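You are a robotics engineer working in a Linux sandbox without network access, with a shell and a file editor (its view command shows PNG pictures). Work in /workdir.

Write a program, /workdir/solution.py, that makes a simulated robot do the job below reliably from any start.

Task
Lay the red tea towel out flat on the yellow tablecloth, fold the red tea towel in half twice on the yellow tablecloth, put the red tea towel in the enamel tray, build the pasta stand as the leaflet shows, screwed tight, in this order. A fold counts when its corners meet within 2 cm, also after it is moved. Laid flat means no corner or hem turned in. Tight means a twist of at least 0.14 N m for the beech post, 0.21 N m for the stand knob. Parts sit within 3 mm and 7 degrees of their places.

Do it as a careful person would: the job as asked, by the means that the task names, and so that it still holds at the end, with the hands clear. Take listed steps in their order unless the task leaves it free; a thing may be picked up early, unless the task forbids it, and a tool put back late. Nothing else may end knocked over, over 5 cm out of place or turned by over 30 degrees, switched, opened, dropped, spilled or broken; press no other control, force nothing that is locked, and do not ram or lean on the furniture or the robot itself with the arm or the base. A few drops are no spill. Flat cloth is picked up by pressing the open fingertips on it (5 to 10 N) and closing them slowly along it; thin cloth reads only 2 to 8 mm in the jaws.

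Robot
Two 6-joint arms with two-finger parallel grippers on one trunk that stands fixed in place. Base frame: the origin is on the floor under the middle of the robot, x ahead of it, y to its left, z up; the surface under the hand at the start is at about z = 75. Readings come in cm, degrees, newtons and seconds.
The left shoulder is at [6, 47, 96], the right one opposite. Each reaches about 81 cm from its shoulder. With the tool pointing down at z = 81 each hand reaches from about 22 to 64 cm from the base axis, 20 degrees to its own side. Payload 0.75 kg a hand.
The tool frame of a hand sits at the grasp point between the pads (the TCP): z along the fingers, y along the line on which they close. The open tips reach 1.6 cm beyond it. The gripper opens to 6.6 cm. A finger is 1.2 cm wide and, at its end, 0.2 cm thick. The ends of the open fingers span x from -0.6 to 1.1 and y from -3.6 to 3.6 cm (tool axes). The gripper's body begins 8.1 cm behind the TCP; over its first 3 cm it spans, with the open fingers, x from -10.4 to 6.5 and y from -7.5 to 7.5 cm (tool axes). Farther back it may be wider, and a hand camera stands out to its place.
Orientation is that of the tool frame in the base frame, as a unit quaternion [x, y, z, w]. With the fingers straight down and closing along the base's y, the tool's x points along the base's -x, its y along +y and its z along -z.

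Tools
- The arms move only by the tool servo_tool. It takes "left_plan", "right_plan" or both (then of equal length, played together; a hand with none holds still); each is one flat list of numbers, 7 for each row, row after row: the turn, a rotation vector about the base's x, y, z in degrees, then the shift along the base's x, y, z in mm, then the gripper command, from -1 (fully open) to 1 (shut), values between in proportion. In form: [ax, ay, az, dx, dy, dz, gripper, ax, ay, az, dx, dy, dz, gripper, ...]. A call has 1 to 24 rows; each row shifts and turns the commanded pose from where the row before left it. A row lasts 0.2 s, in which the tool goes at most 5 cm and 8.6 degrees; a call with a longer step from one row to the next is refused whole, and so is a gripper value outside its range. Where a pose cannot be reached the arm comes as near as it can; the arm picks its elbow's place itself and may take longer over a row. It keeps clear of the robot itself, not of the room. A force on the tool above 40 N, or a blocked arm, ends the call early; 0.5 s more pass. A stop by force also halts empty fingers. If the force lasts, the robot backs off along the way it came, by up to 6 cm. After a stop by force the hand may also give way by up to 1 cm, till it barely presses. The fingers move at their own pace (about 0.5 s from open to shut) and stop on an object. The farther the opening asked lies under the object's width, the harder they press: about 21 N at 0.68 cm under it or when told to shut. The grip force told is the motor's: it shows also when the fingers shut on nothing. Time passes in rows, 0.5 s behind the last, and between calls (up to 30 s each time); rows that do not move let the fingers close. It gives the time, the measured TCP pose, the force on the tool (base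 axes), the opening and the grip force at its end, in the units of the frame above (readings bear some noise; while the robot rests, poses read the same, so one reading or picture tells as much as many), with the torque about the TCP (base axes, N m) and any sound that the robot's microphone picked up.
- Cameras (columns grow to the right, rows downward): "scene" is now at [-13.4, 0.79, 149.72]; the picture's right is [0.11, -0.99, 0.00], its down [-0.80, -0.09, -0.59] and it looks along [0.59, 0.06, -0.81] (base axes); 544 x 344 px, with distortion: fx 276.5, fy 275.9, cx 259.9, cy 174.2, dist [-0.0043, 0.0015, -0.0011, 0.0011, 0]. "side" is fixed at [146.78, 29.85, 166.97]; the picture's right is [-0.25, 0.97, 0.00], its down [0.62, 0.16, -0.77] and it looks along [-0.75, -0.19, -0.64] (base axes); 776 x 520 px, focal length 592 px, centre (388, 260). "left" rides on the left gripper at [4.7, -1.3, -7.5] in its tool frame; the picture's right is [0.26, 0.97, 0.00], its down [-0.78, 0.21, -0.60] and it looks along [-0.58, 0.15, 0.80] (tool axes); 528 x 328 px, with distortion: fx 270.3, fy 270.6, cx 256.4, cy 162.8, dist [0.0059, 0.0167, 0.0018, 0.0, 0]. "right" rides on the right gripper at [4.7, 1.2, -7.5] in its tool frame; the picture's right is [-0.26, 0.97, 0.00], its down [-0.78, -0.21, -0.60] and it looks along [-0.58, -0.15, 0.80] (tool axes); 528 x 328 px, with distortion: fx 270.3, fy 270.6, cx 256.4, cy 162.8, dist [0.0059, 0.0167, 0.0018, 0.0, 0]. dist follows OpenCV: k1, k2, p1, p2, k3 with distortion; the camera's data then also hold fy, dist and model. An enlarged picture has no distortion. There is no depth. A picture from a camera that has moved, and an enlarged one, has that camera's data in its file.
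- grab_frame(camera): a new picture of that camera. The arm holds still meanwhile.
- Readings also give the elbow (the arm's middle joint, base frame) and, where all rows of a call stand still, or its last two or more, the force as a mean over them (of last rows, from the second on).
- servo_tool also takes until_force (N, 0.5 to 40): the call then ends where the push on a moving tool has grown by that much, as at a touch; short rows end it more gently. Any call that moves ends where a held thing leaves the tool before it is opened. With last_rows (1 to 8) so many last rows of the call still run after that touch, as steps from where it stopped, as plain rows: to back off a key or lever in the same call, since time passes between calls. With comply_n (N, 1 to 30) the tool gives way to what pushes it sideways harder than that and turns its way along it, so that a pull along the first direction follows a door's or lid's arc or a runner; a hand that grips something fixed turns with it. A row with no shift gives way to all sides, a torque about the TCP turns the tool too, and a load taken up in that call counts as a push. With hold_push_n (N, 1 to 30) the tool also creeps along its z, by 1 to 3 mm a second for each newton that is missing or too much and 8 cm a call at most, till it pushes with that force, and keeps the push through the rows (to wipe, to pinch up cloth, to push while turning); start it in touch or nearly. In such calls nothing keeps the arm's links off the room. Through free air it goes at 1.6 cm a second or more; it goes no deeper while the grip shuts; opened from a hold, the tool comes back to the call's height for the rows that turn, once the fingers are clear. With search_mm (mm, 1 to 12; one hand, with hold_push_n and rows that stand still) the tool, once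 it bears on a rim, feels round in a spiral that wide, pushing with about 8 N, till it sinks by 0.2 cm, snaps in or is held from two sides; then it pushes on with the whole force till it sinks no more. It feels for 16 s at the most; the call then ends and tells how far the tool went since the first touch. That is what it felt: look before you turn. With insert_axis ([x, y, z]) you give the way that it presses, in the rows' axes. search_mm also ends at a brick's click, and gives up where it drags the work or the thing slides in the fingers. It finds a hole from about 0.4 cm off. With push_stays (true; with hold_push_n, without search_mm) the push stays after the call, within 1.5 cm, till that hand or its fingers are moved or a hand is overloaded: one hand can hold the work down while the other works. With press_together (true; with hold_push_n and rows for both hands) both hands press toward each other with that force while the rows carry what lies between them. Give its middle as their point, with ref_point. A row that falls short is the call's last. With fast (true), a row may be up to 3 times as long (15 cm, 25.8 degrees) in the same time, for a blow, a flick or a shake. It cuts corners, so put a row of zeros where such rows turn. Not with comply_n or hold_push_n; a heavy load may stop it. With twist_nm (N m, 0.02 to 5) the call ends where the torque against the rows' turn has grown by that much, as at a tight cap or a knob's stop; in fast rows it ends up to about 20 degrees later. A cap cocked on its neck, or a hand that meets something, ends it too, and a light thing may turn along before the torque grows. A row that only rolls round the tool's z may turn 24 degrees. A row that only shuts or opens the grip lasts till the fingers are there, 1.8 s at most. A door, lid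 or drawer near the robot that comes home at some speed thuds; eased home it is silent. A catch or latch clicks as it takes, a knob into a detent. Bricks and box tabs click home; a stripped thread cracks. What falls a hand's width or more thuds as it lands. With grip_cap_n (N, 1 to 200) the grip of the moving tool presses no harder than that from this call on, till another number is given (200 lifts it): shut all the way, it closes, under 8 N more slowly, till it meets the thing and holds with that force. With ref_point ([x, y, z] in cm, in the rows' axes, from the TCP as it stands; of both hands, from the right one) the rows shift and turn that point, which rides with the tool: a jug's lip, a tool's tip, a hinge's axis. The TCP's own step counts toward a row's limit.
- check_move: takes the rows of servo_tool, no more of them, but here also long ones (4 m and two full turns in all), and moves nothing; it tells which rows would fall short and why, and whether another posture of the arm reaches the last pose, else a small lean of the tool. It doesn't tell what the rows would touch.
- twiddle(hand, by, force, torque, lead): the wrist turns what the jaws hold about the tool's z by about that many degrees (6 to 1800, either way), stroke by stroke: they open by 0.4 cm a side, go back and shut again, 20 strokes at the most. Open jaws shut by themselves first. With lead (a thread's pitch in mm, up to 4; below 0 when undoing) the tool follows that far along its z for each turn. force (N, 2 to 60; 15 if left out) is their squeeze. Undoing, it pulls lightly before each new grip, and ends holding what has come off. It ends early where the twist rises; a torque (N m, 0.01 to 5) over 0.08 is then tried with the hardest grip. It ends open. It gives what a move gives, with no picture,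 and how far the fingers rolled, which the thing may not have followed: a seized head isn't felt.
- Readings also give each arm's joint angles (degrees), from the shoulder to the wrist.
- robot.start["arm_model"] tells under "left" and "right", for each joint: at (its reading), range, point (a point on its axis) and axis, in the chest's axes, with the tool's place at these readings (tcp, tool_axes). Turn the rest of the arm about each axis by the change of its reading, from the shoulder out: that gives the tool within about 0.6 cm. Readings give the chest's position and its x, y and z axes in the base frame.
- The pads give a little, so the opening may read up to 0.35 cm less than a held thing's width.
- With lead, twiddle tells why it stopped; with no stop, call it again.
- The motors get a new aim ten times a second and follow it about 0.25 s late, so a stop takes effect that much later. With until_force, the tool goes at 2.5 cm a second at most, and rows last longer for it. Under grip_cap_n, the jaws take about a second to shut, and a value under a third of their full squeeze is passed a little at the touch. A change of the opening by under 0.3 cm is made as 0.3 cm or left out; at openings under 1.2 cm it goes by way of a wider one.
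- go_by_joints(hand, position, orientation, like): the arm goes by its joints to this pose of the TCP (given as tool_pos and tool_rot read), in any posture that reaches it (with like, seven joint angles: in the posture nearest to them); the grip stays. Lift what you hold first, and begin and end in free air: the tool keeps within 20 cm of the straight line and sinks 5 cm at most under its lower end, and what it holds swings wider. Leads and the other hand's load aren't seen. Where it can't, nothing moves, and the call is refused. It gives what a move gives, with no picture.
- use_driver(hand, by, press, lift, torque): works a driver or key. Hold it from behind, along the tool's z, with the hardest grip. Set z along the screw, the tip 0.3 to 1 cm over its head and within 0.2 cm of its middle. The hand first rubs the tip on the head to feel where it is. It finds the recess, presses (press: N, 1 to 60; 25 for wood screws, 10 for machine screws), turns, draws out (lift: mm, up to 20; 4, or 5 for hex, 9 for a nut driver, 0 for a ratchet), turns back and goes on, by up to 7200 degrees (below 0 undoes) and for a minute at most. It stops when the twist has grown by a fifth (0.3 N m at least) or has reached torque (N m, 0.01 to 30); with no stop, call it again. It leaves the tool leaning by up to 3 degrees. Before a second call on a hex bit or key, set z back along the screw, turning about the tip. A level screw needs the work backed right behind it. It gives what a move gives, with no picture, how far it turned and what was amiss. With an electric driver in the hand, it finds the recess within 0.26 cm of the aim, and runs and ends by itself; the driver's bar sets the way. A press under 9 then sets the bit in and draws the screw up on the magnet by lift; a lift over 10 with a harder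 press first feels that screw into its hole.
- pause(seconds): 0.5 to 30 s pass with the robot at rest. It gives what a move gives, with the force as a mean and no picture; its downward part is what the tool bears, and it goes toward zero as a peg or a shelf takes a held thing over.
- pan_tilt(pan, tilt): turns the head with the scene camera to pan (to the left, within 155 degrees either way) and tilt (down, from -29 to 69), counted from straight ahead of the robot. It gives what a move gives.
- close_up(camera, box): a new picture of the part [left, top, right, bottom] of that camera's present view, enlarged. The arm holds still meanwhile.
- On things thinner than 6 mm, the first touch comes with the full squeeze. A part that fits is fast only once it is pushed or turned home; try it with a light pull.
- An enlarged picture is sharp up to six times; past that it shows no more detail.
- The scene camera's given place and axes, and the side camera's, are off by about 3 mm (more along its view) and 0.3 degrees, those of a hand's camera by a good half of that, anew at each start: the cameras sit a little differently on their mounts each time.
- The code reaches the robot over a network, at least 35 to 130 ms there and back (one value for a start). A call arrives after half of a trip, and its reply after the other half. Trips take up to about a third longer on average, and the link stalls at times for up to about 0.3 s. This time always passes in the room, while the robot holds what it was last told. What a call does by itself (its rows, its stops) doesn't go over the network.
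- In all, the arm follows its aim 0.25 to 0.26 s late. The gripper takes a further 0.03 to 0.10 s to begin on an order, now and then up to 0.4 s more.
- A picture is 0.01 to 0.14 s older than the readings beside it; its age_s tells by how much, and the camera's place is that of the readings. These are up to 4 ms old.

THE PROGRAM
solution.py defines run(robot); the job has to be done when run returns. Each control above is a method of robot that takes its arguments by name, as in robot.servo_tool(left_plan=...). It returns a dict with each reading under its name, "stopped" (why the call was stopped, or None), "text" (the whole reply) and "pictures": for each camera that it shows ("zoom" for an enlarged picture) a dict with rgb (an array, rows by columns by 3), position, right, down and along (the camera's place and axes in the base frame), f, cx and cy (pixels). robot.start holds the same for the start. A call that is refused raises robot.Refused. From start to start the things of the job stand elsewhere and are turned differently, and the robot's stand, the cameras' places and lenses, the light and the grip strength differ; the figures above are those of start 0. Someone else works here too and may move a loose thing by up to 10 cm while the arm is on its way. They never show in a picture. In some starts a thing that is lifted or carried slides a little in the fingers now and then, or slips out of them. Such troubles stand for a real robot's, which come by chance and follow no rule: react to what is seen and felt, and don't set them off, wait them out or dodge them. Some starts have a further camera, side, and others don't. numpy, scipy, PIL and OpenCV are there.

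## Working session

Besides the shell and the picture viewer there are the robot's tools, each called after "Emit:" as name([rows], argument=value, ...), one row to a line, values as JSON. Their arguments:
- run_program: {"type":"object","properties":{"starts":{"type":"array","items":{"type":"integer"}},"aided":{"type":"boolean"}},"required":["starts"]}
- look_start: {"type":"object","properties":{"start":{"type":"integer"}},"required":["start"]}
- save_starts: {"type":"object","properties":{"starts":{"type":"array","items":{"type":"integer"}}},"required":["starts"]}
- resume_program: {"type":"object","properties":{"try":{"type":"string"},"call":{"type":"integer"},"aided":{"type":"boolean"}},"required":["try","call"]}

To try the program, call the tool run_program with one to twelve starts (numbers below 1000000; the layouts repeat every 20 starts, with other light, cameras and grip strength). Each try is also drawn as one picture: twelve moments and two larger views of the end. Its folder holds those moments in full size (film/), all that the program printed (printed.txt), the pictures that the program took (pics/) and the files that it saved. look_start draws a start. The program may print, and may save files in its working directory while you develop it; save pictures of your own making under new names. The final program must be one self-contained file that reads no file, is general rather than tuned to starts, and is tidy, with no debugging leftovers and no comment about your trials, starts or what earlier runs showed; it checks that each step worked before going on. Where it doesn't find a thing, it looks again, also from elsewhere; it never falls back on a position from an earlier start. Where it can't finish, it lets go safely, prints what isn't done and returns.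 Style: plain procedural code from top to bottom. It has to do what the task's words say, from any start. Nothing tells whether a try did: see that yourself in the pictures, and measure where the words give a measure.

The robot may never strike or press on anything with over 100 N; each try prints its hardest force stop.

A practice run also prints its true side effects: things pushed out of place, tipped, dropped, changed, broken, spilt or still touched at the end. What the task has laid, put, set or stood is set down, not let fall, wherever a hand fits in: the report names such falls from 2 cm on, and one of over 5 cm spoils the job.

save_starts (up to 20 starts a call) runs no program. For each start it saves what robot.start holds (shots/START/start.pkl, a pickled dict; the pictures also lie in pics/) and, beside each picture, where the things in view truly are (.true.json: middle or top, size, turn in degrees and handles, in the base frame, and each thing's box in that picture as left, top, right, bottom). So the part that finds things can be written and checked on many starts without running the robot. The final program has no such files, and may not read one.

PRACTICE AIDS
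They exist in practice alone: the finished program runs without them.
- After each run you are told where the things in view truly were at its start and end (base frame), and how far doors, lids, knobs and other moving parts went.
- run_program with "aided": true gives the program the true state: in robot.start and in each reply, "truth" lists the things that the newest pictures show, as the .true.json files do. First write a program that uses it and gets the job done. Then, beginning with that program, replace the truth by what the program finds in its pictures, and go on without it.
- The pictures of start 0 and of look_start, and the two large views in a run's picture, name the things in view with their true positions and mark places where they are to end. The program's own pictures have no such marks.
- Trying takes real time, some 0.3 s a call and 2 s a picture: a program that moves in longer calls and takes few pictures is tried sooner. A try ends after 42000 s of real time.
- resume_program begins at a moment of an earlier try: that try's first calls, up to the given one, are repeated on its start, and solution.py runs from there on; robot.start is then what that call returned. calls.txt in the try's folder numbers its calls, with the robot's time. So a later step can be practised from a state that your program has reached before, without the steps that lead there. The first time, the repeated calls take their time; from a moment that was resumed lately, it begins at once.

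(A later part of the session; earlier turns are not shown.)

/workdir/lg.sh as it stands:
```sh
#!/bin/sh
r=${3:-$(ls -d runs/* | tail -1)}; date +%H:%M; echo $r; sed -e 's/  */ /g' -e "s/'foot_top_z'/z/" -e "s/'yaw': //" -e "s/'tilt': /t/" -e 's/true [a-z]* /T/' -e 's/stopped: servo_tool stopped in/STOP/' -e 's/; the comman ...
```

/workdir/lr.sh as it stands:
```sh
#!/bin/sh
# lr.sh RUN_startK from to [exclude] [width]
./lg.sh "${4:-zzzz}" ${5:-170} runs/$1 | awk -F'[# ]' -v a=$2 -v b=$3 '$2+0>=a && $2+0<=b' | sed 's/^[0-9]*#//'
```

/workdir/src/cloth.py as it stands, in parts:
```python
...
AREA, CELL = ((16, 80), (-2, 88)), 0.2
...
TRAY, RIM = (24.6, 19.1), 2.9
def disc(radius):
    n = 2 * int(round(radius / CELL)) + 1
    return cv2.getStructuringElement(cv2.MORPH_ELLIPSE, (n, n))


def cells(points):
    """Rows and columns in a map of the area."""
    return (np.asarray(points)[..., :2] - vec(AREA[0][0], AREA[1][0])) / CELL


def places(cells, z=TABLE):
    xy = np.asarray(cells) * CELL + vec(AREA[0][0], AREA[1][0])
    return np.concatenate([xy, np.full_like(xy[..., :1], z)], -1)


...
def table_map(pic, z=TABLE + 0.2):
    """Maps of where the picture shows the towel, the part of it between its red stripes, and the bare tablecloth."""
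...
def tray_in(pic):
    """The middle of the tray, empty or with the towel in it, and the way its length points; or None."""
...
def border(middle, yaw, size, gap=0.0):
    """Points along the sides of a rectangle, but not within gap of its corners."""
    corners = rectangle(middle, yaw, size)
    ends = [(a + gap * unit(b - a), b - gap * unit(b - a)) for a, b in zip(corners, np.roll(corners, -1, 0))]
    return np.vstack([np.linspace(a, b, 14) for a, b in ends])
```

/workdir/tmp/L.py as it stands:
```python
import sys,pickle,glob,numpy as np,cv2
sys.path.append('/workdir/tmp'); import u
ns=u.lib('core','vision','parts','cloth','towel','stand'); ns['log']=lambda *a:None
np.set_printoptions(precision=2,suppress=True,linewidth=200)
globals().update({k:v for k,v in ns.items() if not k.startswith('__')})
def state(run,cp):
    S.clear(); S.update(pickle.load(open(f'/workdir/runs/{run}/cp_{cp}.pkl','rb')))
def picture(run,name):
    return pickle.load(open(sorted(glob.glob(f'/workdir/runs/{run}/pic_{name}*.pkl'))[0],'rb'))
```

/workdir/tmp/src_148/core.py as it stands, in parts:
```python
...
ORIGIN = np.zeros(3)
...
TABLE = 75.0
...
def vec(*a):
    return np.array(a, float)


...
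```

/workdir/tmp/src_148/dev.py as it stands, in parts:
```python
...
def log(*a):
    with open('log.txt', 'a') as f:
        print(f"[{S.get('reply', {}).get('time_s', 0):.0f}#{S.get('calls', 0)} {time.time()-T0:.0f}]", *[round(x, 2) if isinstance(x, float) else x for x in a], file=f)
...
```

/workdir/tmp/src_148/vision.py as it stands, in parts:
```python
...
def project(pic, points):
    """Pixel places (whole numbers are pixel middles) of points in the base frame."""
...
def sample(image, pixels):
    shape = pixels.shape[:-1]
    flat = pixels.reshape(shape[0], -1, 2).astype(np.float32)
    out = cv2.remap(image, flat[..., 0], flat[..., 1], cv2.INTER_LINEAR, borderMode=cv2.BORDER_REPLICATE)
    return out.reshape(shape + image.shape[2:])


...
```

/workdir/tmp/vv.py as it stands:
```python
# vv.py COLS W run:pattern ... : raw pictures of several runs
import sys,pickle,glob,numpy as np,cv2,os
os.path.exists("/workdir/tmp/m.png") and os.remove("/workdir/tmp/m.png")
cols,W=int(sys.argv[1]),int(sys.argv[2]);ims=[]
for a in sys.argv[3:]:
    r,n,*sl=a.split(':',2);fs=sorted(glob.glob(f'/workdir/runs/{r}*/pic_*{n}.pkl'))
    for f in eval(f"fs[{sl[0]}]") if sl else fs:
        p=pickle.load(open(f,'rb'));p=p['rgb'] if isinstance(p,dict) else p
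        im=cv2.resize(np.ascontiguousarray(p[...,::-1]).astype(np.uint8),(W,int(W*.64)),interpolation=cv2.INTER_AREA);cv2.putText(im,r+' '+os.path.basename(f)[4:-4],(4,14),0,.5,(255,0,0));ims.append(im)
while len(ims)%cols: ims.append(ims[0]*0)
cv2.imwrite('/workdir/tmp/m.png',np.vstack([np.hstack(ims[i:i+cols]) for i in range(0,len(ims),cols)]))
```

```bash
cd /workdir; cat > tmp/e1.py <<'E'
import sys; sys.path.append('tmp'); from ed import F
with F('cloth') as f:
    f.fn('rim_near','')
    f.fn('tray_in','''def tray_in(pic):
    """The middle of the tray and the way its length points, found by its blue rim; or None."""
    m = table_map(pic, TABLE + RIM)
    redder, bluer, lighter = m["tints"]
    blue = cv2.morphologyEx(bluer - redder - lighter / 3, cv2.MORPH_TOPHAT, disc(0.8))
    blue = np.minimum(blue, 0.2) * (m["shown"] & ~m["towel"] & (bluer > 0.2) & (cv2.dilate(lighter, disc(0.8)) > -0.6))
    tries = []
    for yaw in range(-45, 135, 3):
        rim = np.zeros((161, 161), np.float32)
        rim[tuple(np.round(80 + border(ORIGIN, yaw, TRAY, 2)[:, :2] / CELL).astype(int).T)] = 1
        fit = cv2.filter2D(cv2.GaussianBlur(blue, (0, 0), 2), -1, rim, borderType=cv2.BORDER_CONSTANT)
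        tries.append((places(cv2.minMaxLoc(fit)[3][::-1]), yaw))
    for blur in (2, 0.6):
        scores = sample(cv2.GaussianBlur(blue, (0, 0), blur), cells([border(*t, TRAY, 2) for t in tries])[..., ::-1]).mean(1)
        best, line = tries[np.argmax(scores)], np.arange(-4, 5) * 0.12
        tries = [(best[0] + vec(x, y, 0), best[1] + 5 * a) for x in line for y in line for a in line]
    log('rim', float(scores.max()))
    return best if scores.max() > 0.09 else None
''')
E
python3 tmp/e1.py; ./lr.sh 151_start135 362 412 | cut -c1-200; ls runs/151_start135 | grep -E "pic_0(3[6-9]|40)"
```

```text
364 OVERLAP 2 short 0.9 over 0.2 in [0.5 0.6 0.3 1.4] side [0.1 0.4 0.9 -0.7] z [0.9 0.9 1.2 1.4] W1.9
364 EVEN (3, 2, 2) True
364 checkpoint even2
366 rim [0.04, 0.239, 0.137]
366 tray (array([53.66, 61.87, 75.]), np.float64(86.633544921875))
370 seen 28.0 32.6 75.9 | 28.1 32.4 75.9 | 27.8 31.9 76.2 | 29.0 33.5 76.4 | open 0.27 top 77.4 seen (26.3 13.8) (40.9 13.6) (41.6 32.5) (27.7 32.8)
370 packet [14.65 19.72]
370 ERR now W1.9 01:0.3(-0.1,0.3,0.0) 03:1.4(-1.0,-0.8,-0.5) 02:0.8(0.2,0.7,-0.3)
370 overhang 76.5 tip [27.67 32.55 75.] yaw 85.71 [-0.55 48.59 0.]
372 vacated 0.0
374 bear left [31.3 26.7 75.3] t0.04 o0.0 F[0. 0.8 7.1] right [26.1 -12. 93.2] t-1.01 o0.0 F[3.4 5.3 -0.4]
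376 stroked left [31.4 50.2 75.4] t-1.17 o0.0 F[-3.8 -3.7 9.6] right [26.1 -12. 93.2] t-1.01 o0.0 F[2.8 5.6 -0.6]
378 stroked left [31.4 75.3 75.5] t0.22 o0.0 F[-3.4 -5.7 5.4] right [26.1 -12. 93.2] t-1.01 o0.0 F[2.4 4.1 -0.8]
381 seen 30.7 79.5 70.7 | 30.5 80.7 71.9 | 30.1 80.5 72.4 | 31.7 81.8 73.2 | open 0.27 top 77.4 seen (21.2 65.1) (35.3 60.2) (45.0 77.9) (28.6 79.5)
381 overhang 76.5 tip [29.79 81.82 75.] yaw 62.94 [-0.13 0.29 0.]
382 yaw 46
382 before left [25.4 78.9 74.3] t-55.33 o6.6 F[0. -4.9 4.2] right [26.1 -12. 93.2] t-1.01 o0.0 F[3. 4.9 -0.5]
387 round left [31.3 78. 74.2] t-55.37 o6.6 F[-1.3 0.3 -3.] right [26.1 -12. 93.2] t-1.01 o0.0 F[2.9 4.4 -0.8]
389 round 31.3 78.8 70.8 | 30.5 80.7 72.0 | 30.1 80.5 72.5 | 31.7 81.8 73.3 | open 0.27 top 77.4 
390 clamped left [31.6 78.4 74.9] t-55.39 o0.54 F[0.3 1.9 -1.] right [26.1 -12. 93.2] t-1.01 o0.0 F[3.4 5.2 -0.5]
392 ERR CLAMPED W5.8 01:4.9(1.2,-3.8,-2.9) 03:5.8(0.4,-4.8,-3.2) 02:5.3(1.7,-3.9,-3.2)
393 hangs left [31.3 71.5 99.1] t-27.30 o0.44 F[0.2 0.6 -3.7] right [26.1 -12. 93.2] t-1.01 o0.0 F[3.1 5.1 -0.3]
394 ERR HANGS W6.0 01:5.0(-0.1,-0.4,-5.0) 03:6.0(-1.1,-0.5,-5.9) 02:5.3(0.3,0.0,-5.3)
394 hangs 30.9 73.2 96.7 | 31.0 73.5 101.7 | 30.6 73.2 102.0 | 32.0 73.7 102.6 | open 0.12 top 102.6 
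395 rim [0.04, 0.103, 0.106]
395 tray [53.84 64.01 75.] 86.89
397 carried left [61.4 52.8 98.2] t-26.13 o0.44 F[-6.2 -0.5 -1.8] right [26. -12. 93.2] t-1.01 o0.0 F[3.4 5.2 -0.6]
398 ERR CARRIED W6.0 01:5.0(-0.1,-0.3,-5.0) 03:6.0(-1.0,-0.8,-5.9) 02:5.4(0.2,0.3,-5.4)
398 carried 60.4 54.2 95.8 | 60.5 54.5 100.8 | 60.2 54.0 101.2 | 61.4 55.0 101.7 | open 0.13 top 101.7 
399 carried left [55.3 61.1 87.2] t-27.60 o0.44 F[0.4 0.3 2.] right [26. -12. 93.2] t-1.01 o0.0 F[3.4 5. -0.4]
400 ERR CARRIED W6.1 01:5.1(0.0,-0.5,-5.1) 03:6.1(-0.8,-1.1,-5.9) 02:5.4(0.3,0.1,-5.4)
400 carried 54.3 62.5 84.7 | 54.3 63.0 89.8 | 54.0 62.4 90.1 | 55.1 63.5 90.6 | open 0.17 top 90.6 
401 carried left [49.9 69.9 77.9] t-27.50 o0.46 F[-2.8 -3. 3.2] right [26. -12. 93.2] t-1.01 o0.0 F[3.4 5.3 -0.7]
402 ERR CARRIED W5.9 01:5.0(0.5,-0.3,-5.0) 03:5.9(-0.2,-0.9,-5.8) 02:5.4(0.9,0.2,-5.3)
402 carried 49.4 71.3 75.5 | 48.9 71.7 80.5 | 48.5 71.2 80.8 | 49.6 72.2 81.3 | open 0.25 top 81.3 
405 ERR IN W5.0 01:4.3(1.9,-1.9,-3.4) 03:5.0(0.3,-2.3,-4.4) 02:4.3(2.0,-1.3,-3.6)
405 in 49.3 71.2 75.5 | 47.4 73.0 78.9 | 47.3 72.5 79.1 | 49.0 73.5 79.9 | open 0.27 top 79.9 
405 checkpoint in
407 rim [0.04, 0.239, 0.239]
407 tray (array([53.77, 61.78, 75.]), np.float64(86.62061462402343))
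408 in tray [12.93 8.03 0.]
409 rim [0.04, 0.241, 0.24]
409 tray (array([53.77, 61.83, 75.]), np.float64(86.62061462402343))
411 vacated 0.0
pic_0364_left.pkl
pic_0366_scene.pkl
pic_0368_left.pkl
pic_0370_scene.pkl
pic_0372_scene.pkl
pic_0381_left.pkl
pic_0384_before_s.pkl
pic_0385_left.pkl
pic_0388_round_s.pkl
pic_0389_left.pkl
pic_0391_clamped_s.pkl
pic_0392_left.pkl
pic_0394_hangs_s.pkl
pic_0395_scene.pkl
pic_0398_carried_s.pkl
pic_0400_carried_s.pkl
pic_0402_carried_s.pkl
pic_0405_in_s.pkl
pic_0407_scene.pkl
pic_0408_scene.pkl
pic_0409_scene.pkl
```

```bash
cd /workdir; python3 tmp/vv.py 3 520 151_start135:{0381_left,0384_before_s,0385_left,0388_round_s,0389_left,0391_clamped_s,0392_left,0394_hangs_s,0398_carried_s,0400_carried_s,0402_carried_s,0405_in_s}
```

```text
(no output)
```

View /workdir/tmp/m.png

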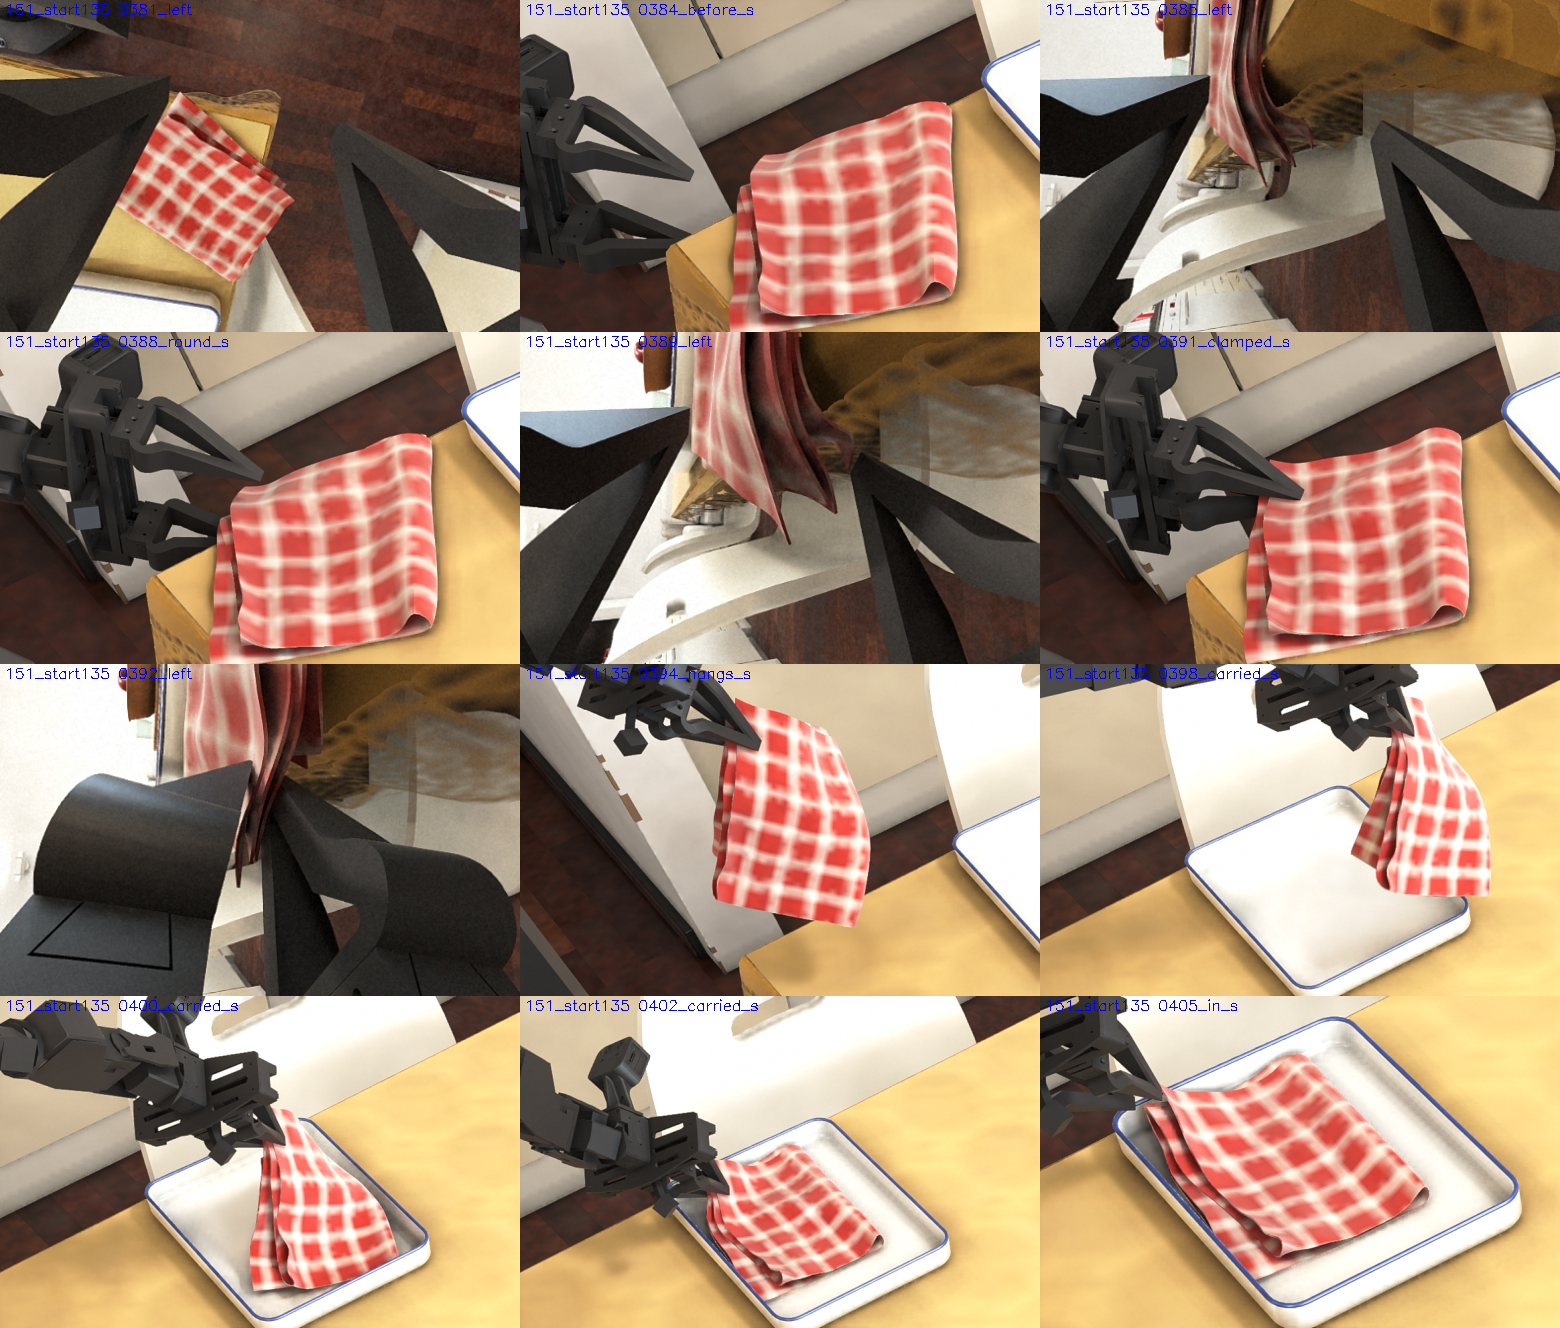

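```bash
cd /workdir/tmp; cat > pj.py <<'E'
from L import *
ims=[]
for n,c in (('0381_left',[[30.7,79.5,70.7],[30.5,80.7,71.9],[30.1,80.5,72.4],[31.7,81.8,73.2]]),('0385_left',[[30.7,79.5,70.7],[30.5,80.7,71.9],[30.1,80.5,72.4],[31.7,81.8,73.2]]),('0389_left',[[31.3,78.8,70.8],[30.5,80.7,72.0],[30.1,80.5,72.5],[31.7,81.8,73.3]])):
    p=picture('151_start135',n);im=cv2.resize(np.ascontiguousarray(p['rgb'][...,::-1]).astype(np.uint8),None,fx=2,fy=2,interpolation=cv2.INTER_CUBIC)
    print(p['eye'])
    for k,q in enumerate(c):
        u=(project(p,np.array(q))*2).astype(int);cv2.circle(im,tuple(u),4,(255,0,0),1);cv2.putText(im,str(k),tuple(u+4),0,.5,(255,255,0))
    for x in np.arange(23,60,1.):
        for z in (75,73,71):
            u=(project(p,vec(x,75.85,z))*2).astype(int);cv2.circle(im,tuple(u),2,(0,255,0) if z==75 else (0,0,255),-1)
    ims.append(im[0:520,260:800])
cv2.imwrite('m.png',np.hstack(ims))
E
python3 pj.py
```

```text
[ 20.54  69.87 105.48]
[16.11 81.87 78.11]
[22.03 81.03 77.92]
```

View /workdir/tmp/m.png

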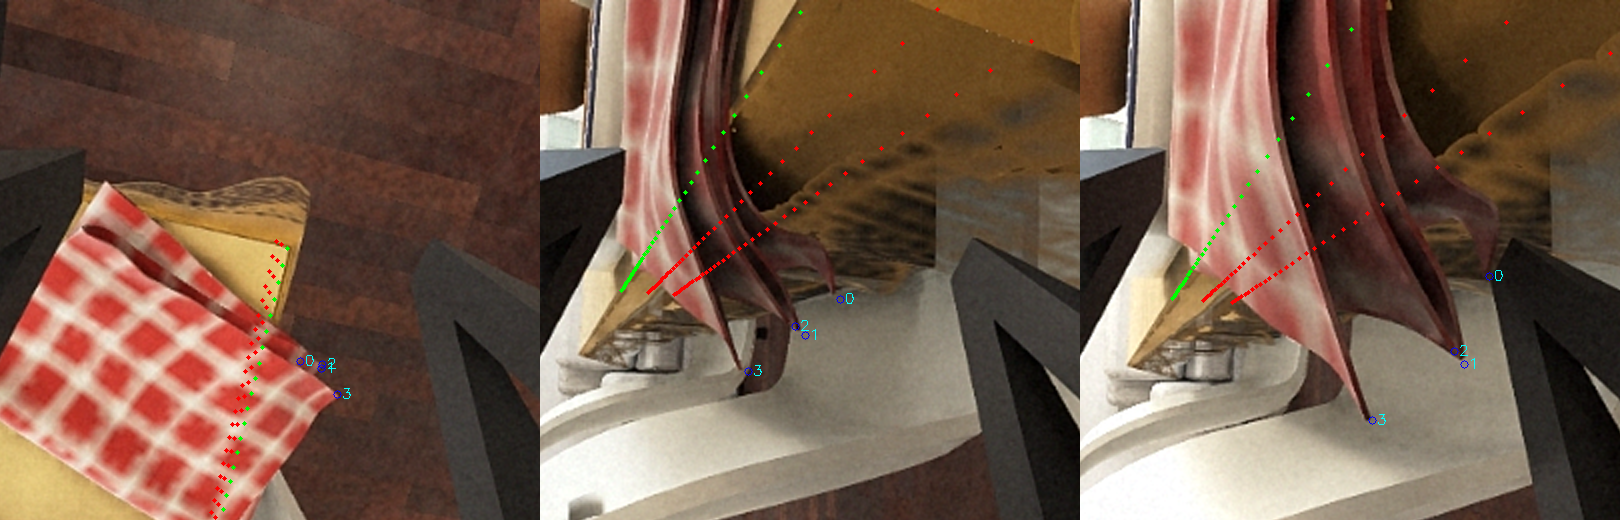

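```bash
cd /workdir
for s in 131 135; do echo == $s; a=$(grep -m1 "checkpoint even1" runs/151_start$s/log.txt | sed 's/.*#\([0-9]*\) .*/\1/');  b=$(grep -m1 "checkpoint fold2" runs/151_start$s/log.txt | sed 's/.*#\([0-9]*\) .*/\1/'); ./lr.sh 151_start$s $a $b "vacated|stroked|bear|exact|slid|checkpoint" | cut -c1-170; done
```

```text
== 131
240 OVERLAP 1 short -0.0 over -0.3 in [0.7 0.3] side [-0.5 -0.6] z [0.1 0.8] W0.8
240 EVEN (2, 1, 1) True
240 checkpoint even1
242 seen 31.3 28.9 75.2 | 30.7 30.4 75.3 | 55.5 43.5 75.8 | 55.6 43.1 75.1 | open 0.53 top 76.9 seen (39.7 13.8) (62.6 27.1) (55.5 43.4) (30.0 29.9)
242 sides [26.44 17.84 28.89 18.77] 0.62 0.97
242 ERR now W1.7 01:1.7(0.6,-1.6,-0.1) 32:0.8(0.1,-0.4,-0.7)
243 seen 31.3 28.9 75.2 | 30.7 30.4 75.3 | 55.5 43.5 75.8 | 55.6 43.1 75.1 | open 0.53 top 76.9 seen (39.7 13.8) (62.6 27.0) (55.5 43.4) (30.0 29.9)
243 out 23.49 [33.46 12.4 75.] 0.3 86.69
243 slide -29.49 0.64 48.46 22.54 37.09 15.47
245 vacated 0.0
247 bear left [48.7 22.4 75.2] t-0.14 o0.0 F[-5.8 3.8 5.6] right [26. -12.1 93.7] t-1.04 o0.0 F[3.4 5.6 -0.3]
248 stroked left [38.5 15.1 75.2] t-0.33 o0.0 F[5.9 -1.1 8.] right [26. -12.1 93.7] t-1.04 o0.0 F[4.2 5. 0.3]
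249 stroked left [36.9 14.9 75.2] t-0.41 o0.0 F[3.2 -2.9 -1.6] right [26. -12.1 93.7] t-1.04 o0.0 F[3.5 5.6 -0.2]
252 seen 25.9 29.9 75.2 | 26.3 31.6 75.3 | 54.0 29.8 75.9 | 53.9 29.4 75.1 | open 0.54 top 76.9 seen (24.6 13.2) (52.0 11.8) (53.8 29.5) (25.6 31.2)
252 out -5.8 [38.65 12.4 75.] 0.63 64.66
252 slide -0.2 2.62 38.99 21.41 25.37 21.37
254 vacated 0.0
256 bear left [38.8 21.3 75.1] t-0.04 o0.0 F[0.6 -0.1 3.9] right [26. -12.1 93.7] t-1.04 o0.0 F[3.6 5.6 -0.4]
257 stroked left [26.3 20.8 75.1] t0.04 o0.0 F[6.1 -3.7 6.9] right [26. -12.1 93.7] t-1.04 o0.0 F[4.1 5.7 -0.8]
258 stroked left [25.5 20.8 75.1] t-0.57 o0.0 F[4.5 -4.4 0.6] right [26. -12.1 93.7] t-1.04 o0.0 F[3.1 5.1 -0.5]
261 seen 21.6 29.1 65.8 | 20.4 30.9 66.1 | 40.7 29.4 75.8 | 40.7 28.9 75.1 | open 0.38 top 76.8 seen (21.8 11.0) (38.8 11.2) (40.4 29.1) (21.6 31.1)
261 out -5.2 [38.6 12.4 75.] 0.62 56.29
263 vacated 0.0
265 bear left [37.1 13.2 75.2] t0.10 o0.0 F[-4. 4.7 5.3] right [26. -12.1 93.7] t-1.04 o0.0 F[3.2 5.2 -0.4]
266 stroked left [37.1 13.5 75.2] t0.10 o0.0 F[4.7 -5.4 2.1] right [26. -12.1 93.7] t-1.04 o0.0 F[3. 4.7 -1.1]
267 stroked left [37.2 14.3 75.7] t0.11 o0.0 F[2.7 -3.2 -2.4] right [26. -12.1 93.7] t-1.04 o0.0 F[3.4 5.3 0.1]
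270 seen 21.6 29.1 65.8 | 20.4 30.9 66.1 | 40.7 29.4 75.8 | 40.7 28.9 75.1 | open 0.38 top 76.8 seen (21.7 11.0) (39.1 11.5) (40.5 29.1) (21.4 31.0)
270 out -4.46 [38.53 12.4 75.] 0.61 56.7
272 vacated 0.0
274 bear left [37.5 13.4 75.2] t-0.09 o0.0 F[-1.8 2. 5.4] right [26. -12.1 93.7] t-1.01 o0.0 F[3.3 5.5 -0.6]
275 stroked left [37.1 13.9 75.2] t0.08 o0.0 F[4.7 -5.9 2.3] right [26. -12.1 93.7] t-1.01 o0.0 F[3.3 5.4 -0.1]
278 seen 21.6 28.9 65.2 | 20.3 30.8 65.5 | 40.1 29.9 75.8 | 40.2 29.2 75.1 | open 0.37 top 76.8 seen (21.7 11.0) (38.7 11.6) (39.9 29.6) (21.6 30.9)
278 out -3.62 [38.44 12.4 75.] 0.61 56.67
278 planned [39.15 12.98 39.74 26.41]
280 vacated 0.0
281 edge off right 0.21 87
282 edge off left -0.01 97
285 bear left [38.1 26.5 75.1] t1.27 o5.33 F[-5.1 4.3 10.9] right [37.5 12.9 75.5] t1.41 o5.29 F[-5.2 -8.6 7.4]
285 pressed left [38.1 26.5 75.1] t1.27 o5.33 F[-5.1 4.3 10.9] right [37.5 12.9 75.5] t1.41 o5.29 F[-5.2 -8.6 7.4]
287 bear left [36.1 26.4 75.1] t0.82 o0.36 F[8.9 -3.6 8.5] right [36.1 13.2 75.6] t0.50 o0.32 F[8.5 8.2 9.6]
287 shut left [36.1 26.4 75.1] t0.82 o0.36 F[8.9 -3.6 8.5] right [36.1 13.2 75.6] t0.50 o0.32 F[8.5 8.2 9.6]
289 bear left [35.9 26.3 75.8] t0.69 o0.32 F[2. -1.7 -3.4] right [35.2 13.2 75.6] t1.08 o0.29 F[4. 6.2 -0.4]
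290 pinched left [35.9 26.3 75.8] t0.69 o0.32 F[2. -1.7 -3.4] right [35.2 13.2 75.6] t1.08 o0.29 F[4. 6.2 -0.4]
290 pinched 21.5 28.1 64.6 | 20.6 30.1 64.8 | 37.8 28.4 75.9 | 36.5 28.8 75.8 | open 0.31 top 77.7 
290 lean 35.25
291 exact? left [43.8 27.7 85.5] t0.57 o0.32 F[-6.2 2.3 0.1] right [43.5 14.6 84.4] t-20.57 o0.29 F[1.1 3.3 -2.8]
292 exact? left [44.2 27.6 85.9] t0.32 o0.32 F[-0.2 -1.2 -3.4] right [44. 14.3 85.4] t-20.90 o0.29 F[5.3 10. -2.3]
294 checkpoint drawn2
295 seen 25.8 31.4 75.2 | 26.2 33.4 75.2 | 43.9 29.9 84.3 | 42.6 30.1 84.0 | open 0.37 top 86.0 seen (23.7 15.6) (50.7 17.9) (48.8 33.2) (25.8 33.1)
295 drawn left [42. 27.7 84.1] t-0.40 o0.32 F[5.4 -3.3 -2.] right [41.9 14.3 84.2] t-18.90 o0.29 F[-1.5 -3. 0.6]
295 drawn 25.8 31.4 75.2 | 26.2 33.4 75.2 | 43.9 29.9 84.3 | 42.6 30.1 84.0 | open 0.37 top 86.0 
295 ERR drawn W2.0 01:2.0(-0.4,-2.0,0.0) 32:1.3(-1.3,0.2,-0.3)
295 near [24.4 14.57 25.81 32.99] span 13.39
296 exact? left [31. 29.2 76.9] t8.91 o0.32 F[0.7 -2.6 1.8] right [30.4 15.5 77.4] t8.59 o0.29 F[1.6 4.8 2.5]
297 exact? left [31. 29.2 76.9] t8.94 o0.32 F[0.4 -1.8 2.8] right [30.2 15.8 76.6] t8.88 o0.29 F[-5.6 -9.4 3.4]
298 SWING [8.24 8.24] edge [-0.13 -0.33] excess [-1.7 1.05] along [5.87 5.8]
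299 exact? left [30.7 29.3 76.7] t8.60 o0.32 F[1.3 -2. 1.7] right [31.5 15.7 76.7] t9.13 o0.29 F[2.7 5.6 3.]
299 exact? left [30.7 29.3 76.7] t8.60 o0.32 F[1.3 -2. 1.7] right [31.5 15.7 76.7] t9.13 o0.29 F[2.7 5.6 3.]
300 SWING [6.81 8.67] edge [-0.22 0.02] excess [-1.53 1.19] along [7.3 5.42]
301 exact? left [30.1 29.2 76.7] t8.52 o0.32 F[0.7 -2.2 2.1] right [32.6 15.8 76.7] t8.86 o0.29 F[-5.6 -4.9 4.4]
301 exact? left [30.1 29.2 76.7] t8.52 o0.32 F[0.7 -2.2 2.1] right [32.6 15.8 76.7] t8.86 o0.29 F[-5.6 -4.9 4.4]
302 SWING [5.6 9.24] edge [-0.4 0.1] excess [-1.46 0.52] along [8.82 4.77]
303 exact? left [30.1 29.2 76.5] t8.81 o0.32 F[1.7 -2.9 2.7] right [32.8 15.8 76.9] t8.77 o0.29 F[5.1 9.8 -0.9]
303 exact? left [30.1 29.2 76.5] t8.81 o0.32 F[1.7 -2.9 2.7] right [32.8 15.8 76.9] t8.77 o0.29 F[5.1 9.8 -0.9]
304 SWING [5. 9.26] edge [0.19 0.13] excess [-1.92 0.08] along [8.8 4.61]
304 low left [30.1 29.2 76.5] t8.81 o0.32 F[1.7 -2.9 2.7] right [32.8 15.8 76.9] t8.77 o0.29 F[5.1 9.8 -0.9]
304 low 25.9 31.1 75.1 | 26.4 33.1 75.1 | 31.4 31.9 77.0 | 30.1 31.8 76.5 | open 0.25 top 78.7 
307 seen 26.0 31.1 75.1 | 26.5 33.0 75.1 | 31.1 32.5 77.6 | 32.0 31.4 75.8 | open 0.27 top 78.6 seen (23.5 14.4) (35.8 11.9) (40.2 31.2) (26.4 33.9)
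307 ERR released W6.1 01:2.1(-0.5,-2.0,0.0) 03:6.1(-6.0,-0.4,-0.7) 02:5.9(-5.1,-1.5,-2.5)
307 checkpoint released
309 vacated 0.0
311 bear left [36.2 29.8 75.2] t-0.02 o0.0 F[0.4 -0.4 3.8] right [33.1 14.8 75.7] t-0.25 o0.0 F[-5.4 -9.1 5.5]
311 ERR pressed W6.0 01:2.1(-0.6,-2.0,0.0) 03:6.0(-6.0,-0.4,-0.6) 02:5.7(-4.9,-1.5,-2.6)
312 slid left [24.5 30.8 75.1] t14.68 o0.0 F[7.1 -1.9 8.1] right [25. 16.2 75.8] t15.75 o0.0 F[7.7 7. 6.6]
312 slid 21.8 30.1 68.1 | 20.5 32.1 68.3 | 18.0 31.4 66.6 | 17.6 32.9 71.0 | open 0.18 top 77.9 
313 slid left [37.9 31.3 75.2] t0.98 o0.0 F[-6.5 1.5 7.6] right [37.2 15.7 75.8] t0.57 o0.0 F[-6.7 -5.6 7.1]
313 slid 27.6 30.8 75.1 | 28.1 33.0 75.1 | 25.3 32.8 75.3 | 29.5 34.1 75.9 | open 0.3 top 78.0 
314 checkpoint fold2
== 135
298 OVERLAP 1 short 0.0 over -0.1 in [-0.1 0.3] side [-0.3 0.2] z [0.1 0.7] W0.9
298 EVEN (2, 1, 1) True
298 checkpoint even1
300 seen 31.1 30.4 76.0 | 31.0 30.2 76.3 | 55.1 43.5 75.7 | 55.3 44.0 75.1 | open 0.52 top 77.0 seen (39.3 13.7) (63.0 26.7) (55.5 43.2) (30.9 30.2)
300 sides [27.02 18.07 27.77 18.48] 0.55 0.95
300 ERR now W0.9 01:0.3(0.1,0.1,-0.3) 32:0.9(0.2,0.6,-0.6)
301 seen 31.1 30.4 76.0 | 31.0 30.2 76.3 | 55.1 43.5 75.7 | 55.3 44.0 75.1 | open 0.52 top 77.0 seen (39.3 13.8) (63.1 26.8) (55.5 43.2) (30.9 30.2)
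301 out 24.62 [33.35 12.4 75.] 0.29 86.94
301 slide -30.62 1.01 48.76 21.9 37.28 15.5
303 vacated 0.0
306 bear left [48.6 22. 75.4] t-0.02 o0.0 F[-0.7 0.5 5.3] right [25.9 -11.6 93.3] t-1.01 o0.0 F[3.2 5.4 -0.9]
307 stroked left [38.3 15.5 75.2] t0.10 o0.0 F[4.5 0.8 7.4] right [25.9 -11.6 93.3] t-1.01 o0.0 F[4.5 4.3 -0.1]
308 stroked left [37.1 14.8 75.1] t-0.26 o0.0 F[5.7 -3.6 0.7] right [25.9 -11.6 93.3] t-1.01 o0.0 F[3.3 5.3 -1.3]
311 seen 27.8 31.6 76.1 | 27.7 31.8 76.3 | 54.6 29.4 75.7 | 55.2 30.1 75.1 | open 0.53 top 76.3 seen (25.5 12.9) (52.4 11.2) (55.0 29.0) (27.4 31.5)
311 out -8.45 [39.07 12.4 75.] 0.65 64.28
311 slide 0.0 1.7 38.62 21.29 25.0 21.74
313 vacated 0.0
315 bear left [38.7 21.1 75.2] t-0.24 o0.0 F[-4.4 3.6 5.7] right [25.9 -11.6 93.3] t-1.01 o0.0 F[3.2 5.4 -0.6]
316 stroked left [26.2 20.8 75.1] t-0.27 o0.0 F[6.4 -3.4 6.7] right [25.9 -11.6 93.3] t-1.01 o0.0 F[3.2 4.8 -1.2]
317 stroked left [25.2 21.2 75.1] t-0.15 o0.0 F[4.3 -4.2 0.5] right [25.9 -11.6 93.3] t-1.01 o0.0 F[3.7 4.6 -0.5]
320 seen 21.2 30.8 67.2 | 19.1 30.9 66.9 | 40.9 30.1 75.7 | 41.5 30.9 75.1 | open 0.41 top 76.1 seen (21.8 13.2) (39.7 11.9) (41.3 29.9) (21.8 31.5)
320 out -4.89 [38.76 12.4 75.] 0.62 57.27
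320 planned [40.15 13.23 41.14 26.83]
322 vacated 0.0
323 edge off right 0.18 90
324 edge off left -0.2 104
326 bear left [40. 26.9 75.2] t0.97 o5.32 F[-5.6 3.2 10.1] right [38.6 13.6 75.5] t1.13 o5.3 F[-5.5 -8.2 5.3]
326 pressed left [40. 26.9 75.2] t0.97 o5.32 F[-5.6 3.2 10.1] right [38.6 13.6 75.5] t1.13 o5.3 F[-5.5 -8.2 5.3]
328 bear left [38. 27. 75.2] t0.26 o0.62 F[7.7 -2.7 7.7] right [37.1 14. 75.6] t0.44 o0.58 F[8.8 8.7 8.7]
328 shut left [38. 27. 75.2] t0.26 o0.62 F[7.7 -2.7 7.7] right [37.1 14. 75.6] t0.44 o0.58 F[8.8 8.7 8.7]
330 bear left [37.7 26.9 75.8] t0.58 o0.6 F[0.7 -1.6 -2.8] right [36.5 13.9 75.6] t0.61 o0.56 F[4.7 7. -1.1]
331 pinched left [37.7 26.9 75.8] t0.58 o0.6 F[0.7 -1.6 -2.8] right [36.5 13.9 75.6] t0.61 o0.56 F[4.7 7. -1.1]
331 pinched 20.9 30.9 67.4 | 19.7 30.4 67.3 | 39.4 29.1 75.9 | 39.2 30.2 75.5 | open 0.35 top 77.4 
331 lean 37.65
332 exact? left [44.2 27.7 85.7] t0.05 o0.6 F[-6.6 3. -0.5] right [43.7 14.6 84.7] t-20.77 o0.28 F[-0.9 1.1 -3.3]
333 exact? left [44.2 27.7 85.7] t0.03 o0.6 F[-5.3 1.2 -0.8] right [44.4 14.4 86.1] t-21.64 o0.28 F[7.3 13. -2.2]
334 checkpoint drawn2
335 seen 26.5 32.5 76.1 | 26.5 32.1 76.1 | 43.9 29.9 84.2 | 43.6 31.1 84.0 | open 0.35 top 85.8 seen (23.3 13.9) (50.0 16.4) (49.2 32.7) (25.9 31.5)
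335 drawn left [42.2 27.6 84.2] t0.35 o0.6 F[5.5 -4.1 -0.6] right [42.1 14.2 83.9] t-18.89 o0.28 F[1.3 1.4 1.3]
335 drawn 26.5 32.5 76.1 | 26.5 32.1 76.1 | 43.9 29.9 84.2 | 43.6 31.1 84.0 | open 0.35 top 85.8 
335 ERR drawn W1.3 01:0.3(0.0,0.3,0.0) 32:1.3(-0.3,1.2,-0.2)
335 near [23.65 14.17 26.43 32.21] span 13.35
336 exact? left [31.5 28. 76.9] t8.63 o0.6 F[1.3 -2.4 4.5] right [29.6 14.7 77.7] t8.06 o0.28 F[2.2 4.6 1.6]
337 exact? left [31.5 28. 76.9] t8.72 o0.6 F[1.8 -1.2 4.2] right [29.8 14.9 76.9] t8.72 o0.28 F[-5.3 -8.9 4.1]
339 SWING [8.24 8.24] edge [-0.82 0.07] excess [0.16 0.27] along [6.62 5.55]
339 low left [31.5 28. 76.9] t8.72 o0.6 F[1.3 -2.3 4.2] right [29.6 14.8 76.6] t8.88 o0.28 F[0.5 0.2 3.]
339 low 27.0 32.5 76.1 | 27.0 32.2 76.1 | 33.4 30.1 76.7 | 33.2 31.2 76.4 | open 0.27 top 78.6 
342 seen 26.9 32.6 75.9 | 26.9 32.2 75.9 | 26.6 32.0 76.4 | 27.9 32.6 76.7 | open 0.28 top 77.8 seen (22.6 14.7) (36.7 12.0) (40.7 30.6) (26.7 31.9)
342 ERR released W1.5 01:0.4(0.0,0.4,0.0) 03:1.3(-1.0,0.0,-0.8) 02:0.8(0.3,0.6,-0.5)
342 checkpoint released
344 vacated 0.0
346 bear left [36.6 28.4 75.4] t-0.08 o0.0 F[0.4 1.2 6.3] right [33.6 14.8 75.7] t-0.42 o0.0 F[-5.3 -8.6 4.3]
346 ERR pressed W1.5 01:0.4(-0.1,0.4,0.0) 03:1.4(-1.1,0.0,-0.8) 02:0.8(0.2,0.6,-0.5)
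347 slid left [24.6 29.5 75.4] t13.77 o0.0 F[7.1 -2.5 10.1] right [25.3 16.1 75.7] t14.56 o0.0 F[6.9 8.1 6.2]
347 slid 21.3 31.4 68.0 | 20.7 31.2 68.2 | 20.5 30.9 68.2 | 18.9 32.2 69.9 | open 0.18 top 77.0 
348 slid left [38. 29.9 75.4] t0.94 o0.0 F[-5.4 0.9 6.7] right [37.1 15.9 75.8] t0.61 o0.0 F[-7.2 -6.9 8.]
348 slid 27.9 32.5 76.0 | 28.0 32.4 76.1 | 27.7 31.9 76.3 | 29.2 33.2 76.7 | open 0.27 top 77.4 
349 checkpoint fold2
```

```bash
cd /workdir; cat tmp/nl.py | head -30; ls runs/151_start131 | grep -E "pic_0(29|3[0-3])" | tr '\n' ' '; python3 tmp/nl.py 4 0.08 18,50,6,38 151_start131:{0278,0295,0298,0304,0307,0315}_scene 151_start135:{0335,0339}_scene
```

```text
# top views with a 5 cm grid: nl.py COLS CELL x0,x1,y0,y1 run:name ...
import sys,pickle,glob,numpy as np,cv2
import os; os.path.exists("/workdir/tmp/m.png") and os.remove("/workdir/tmp/m.png")
ns={};exec(open('/workdir/src/core.py').read()+open('/workdir/src/vision.py').read()+open('/workdir/src/parts.py').read(),ns)
ims=[];cols=int(sys.argv[1]);cell=float(sys.argv[2]);x0,x1,y0,y1=eval(sys.argv[3])
for a in sys.argv[4:]:
    r,n=a.split(':');f=sorted(glob.glob(f'/workdir/runs/{r}*/pic_*{n}.pkl'))[0];p=pickle.load(open(f,'rb'))
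    rgb=ns['top_view'](p,75.2,cell,((x0,x1),(y0,y1)))[0]
    im=np.ascontiguousarray(rgb[::-1,::-1,::-1]).astype(np.uint8);cv2.putText(im,a,(30,14),0,.5,(255,0,0))
    for x in range((x0//5+1)*5,x1,5):
        cv2.putText(im,str(x),(0,int((x1-x)/cell)+4),0,.35,(0,0,0))
        for y in range((y0//5+1)*5,y1,5): cv2.circle(im,(int((y1-y)/cell),int((x1-x)/cell)),1,(255,0,0),-1)
    for y in range((y0//5+1)*5,y1,5): cv2.putText(im,str(y),(int((y1-y)/cell)-6,im.shape[0]-3),0,.35,(0,200,0))
    ims.append(im)
while len(ims)%cols: ims.append(ims[0]*0)
cv2.imwrite('/workdir/tmp/m.png',np.vstack([np.hstack(ims[i:i+cols]) for i in range(0,len(ims),cols)]))
pic_0290_left.pkl pic_0295_scene.pkl pic_0298_scene.pkl pic_0300_scene.pkl pic_0302_scene.pkl pic_0304_scene.pkl pic_0307_scene.pkl pic_0309_scene.pkl pic_0316_scene.pkl pic_0317_scene.pkl pic_0319_left.pkl pic_0329_left.pkl pic_0332_left.pkl pic_0336_left.pkl pic_0338_left.pkl Traceback (most recent call last):
  File "/workdir/tmp/nl.py", line 7, in <module>
    r,n=a.split(':');f=sorted(glob.glob(f'/workdir/runs/{r}*/pic_*{n}.pkl'))[0];p=pickle.load(open(f,'rb'))
                       ~~~~~~~~~~~~~~~~~~~~~~~~~~~~~~~~~~~~~~~~~~~~~~~~~~~~~^^^
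IndexError: list index out of range
```

View /workdir/tmp/m.png

```text
The path /workdir/tmp/m.png does not exist. Please provide a valid path.
```

```bash
cd /workdir; python3 tmp/nl.py 4 0.08 18,50,6,38 151_start131:{0278,0295,0298,0304,0307,0316}_scene 151_start135:{0335,0339}_scene
```

```text
(no output)
```

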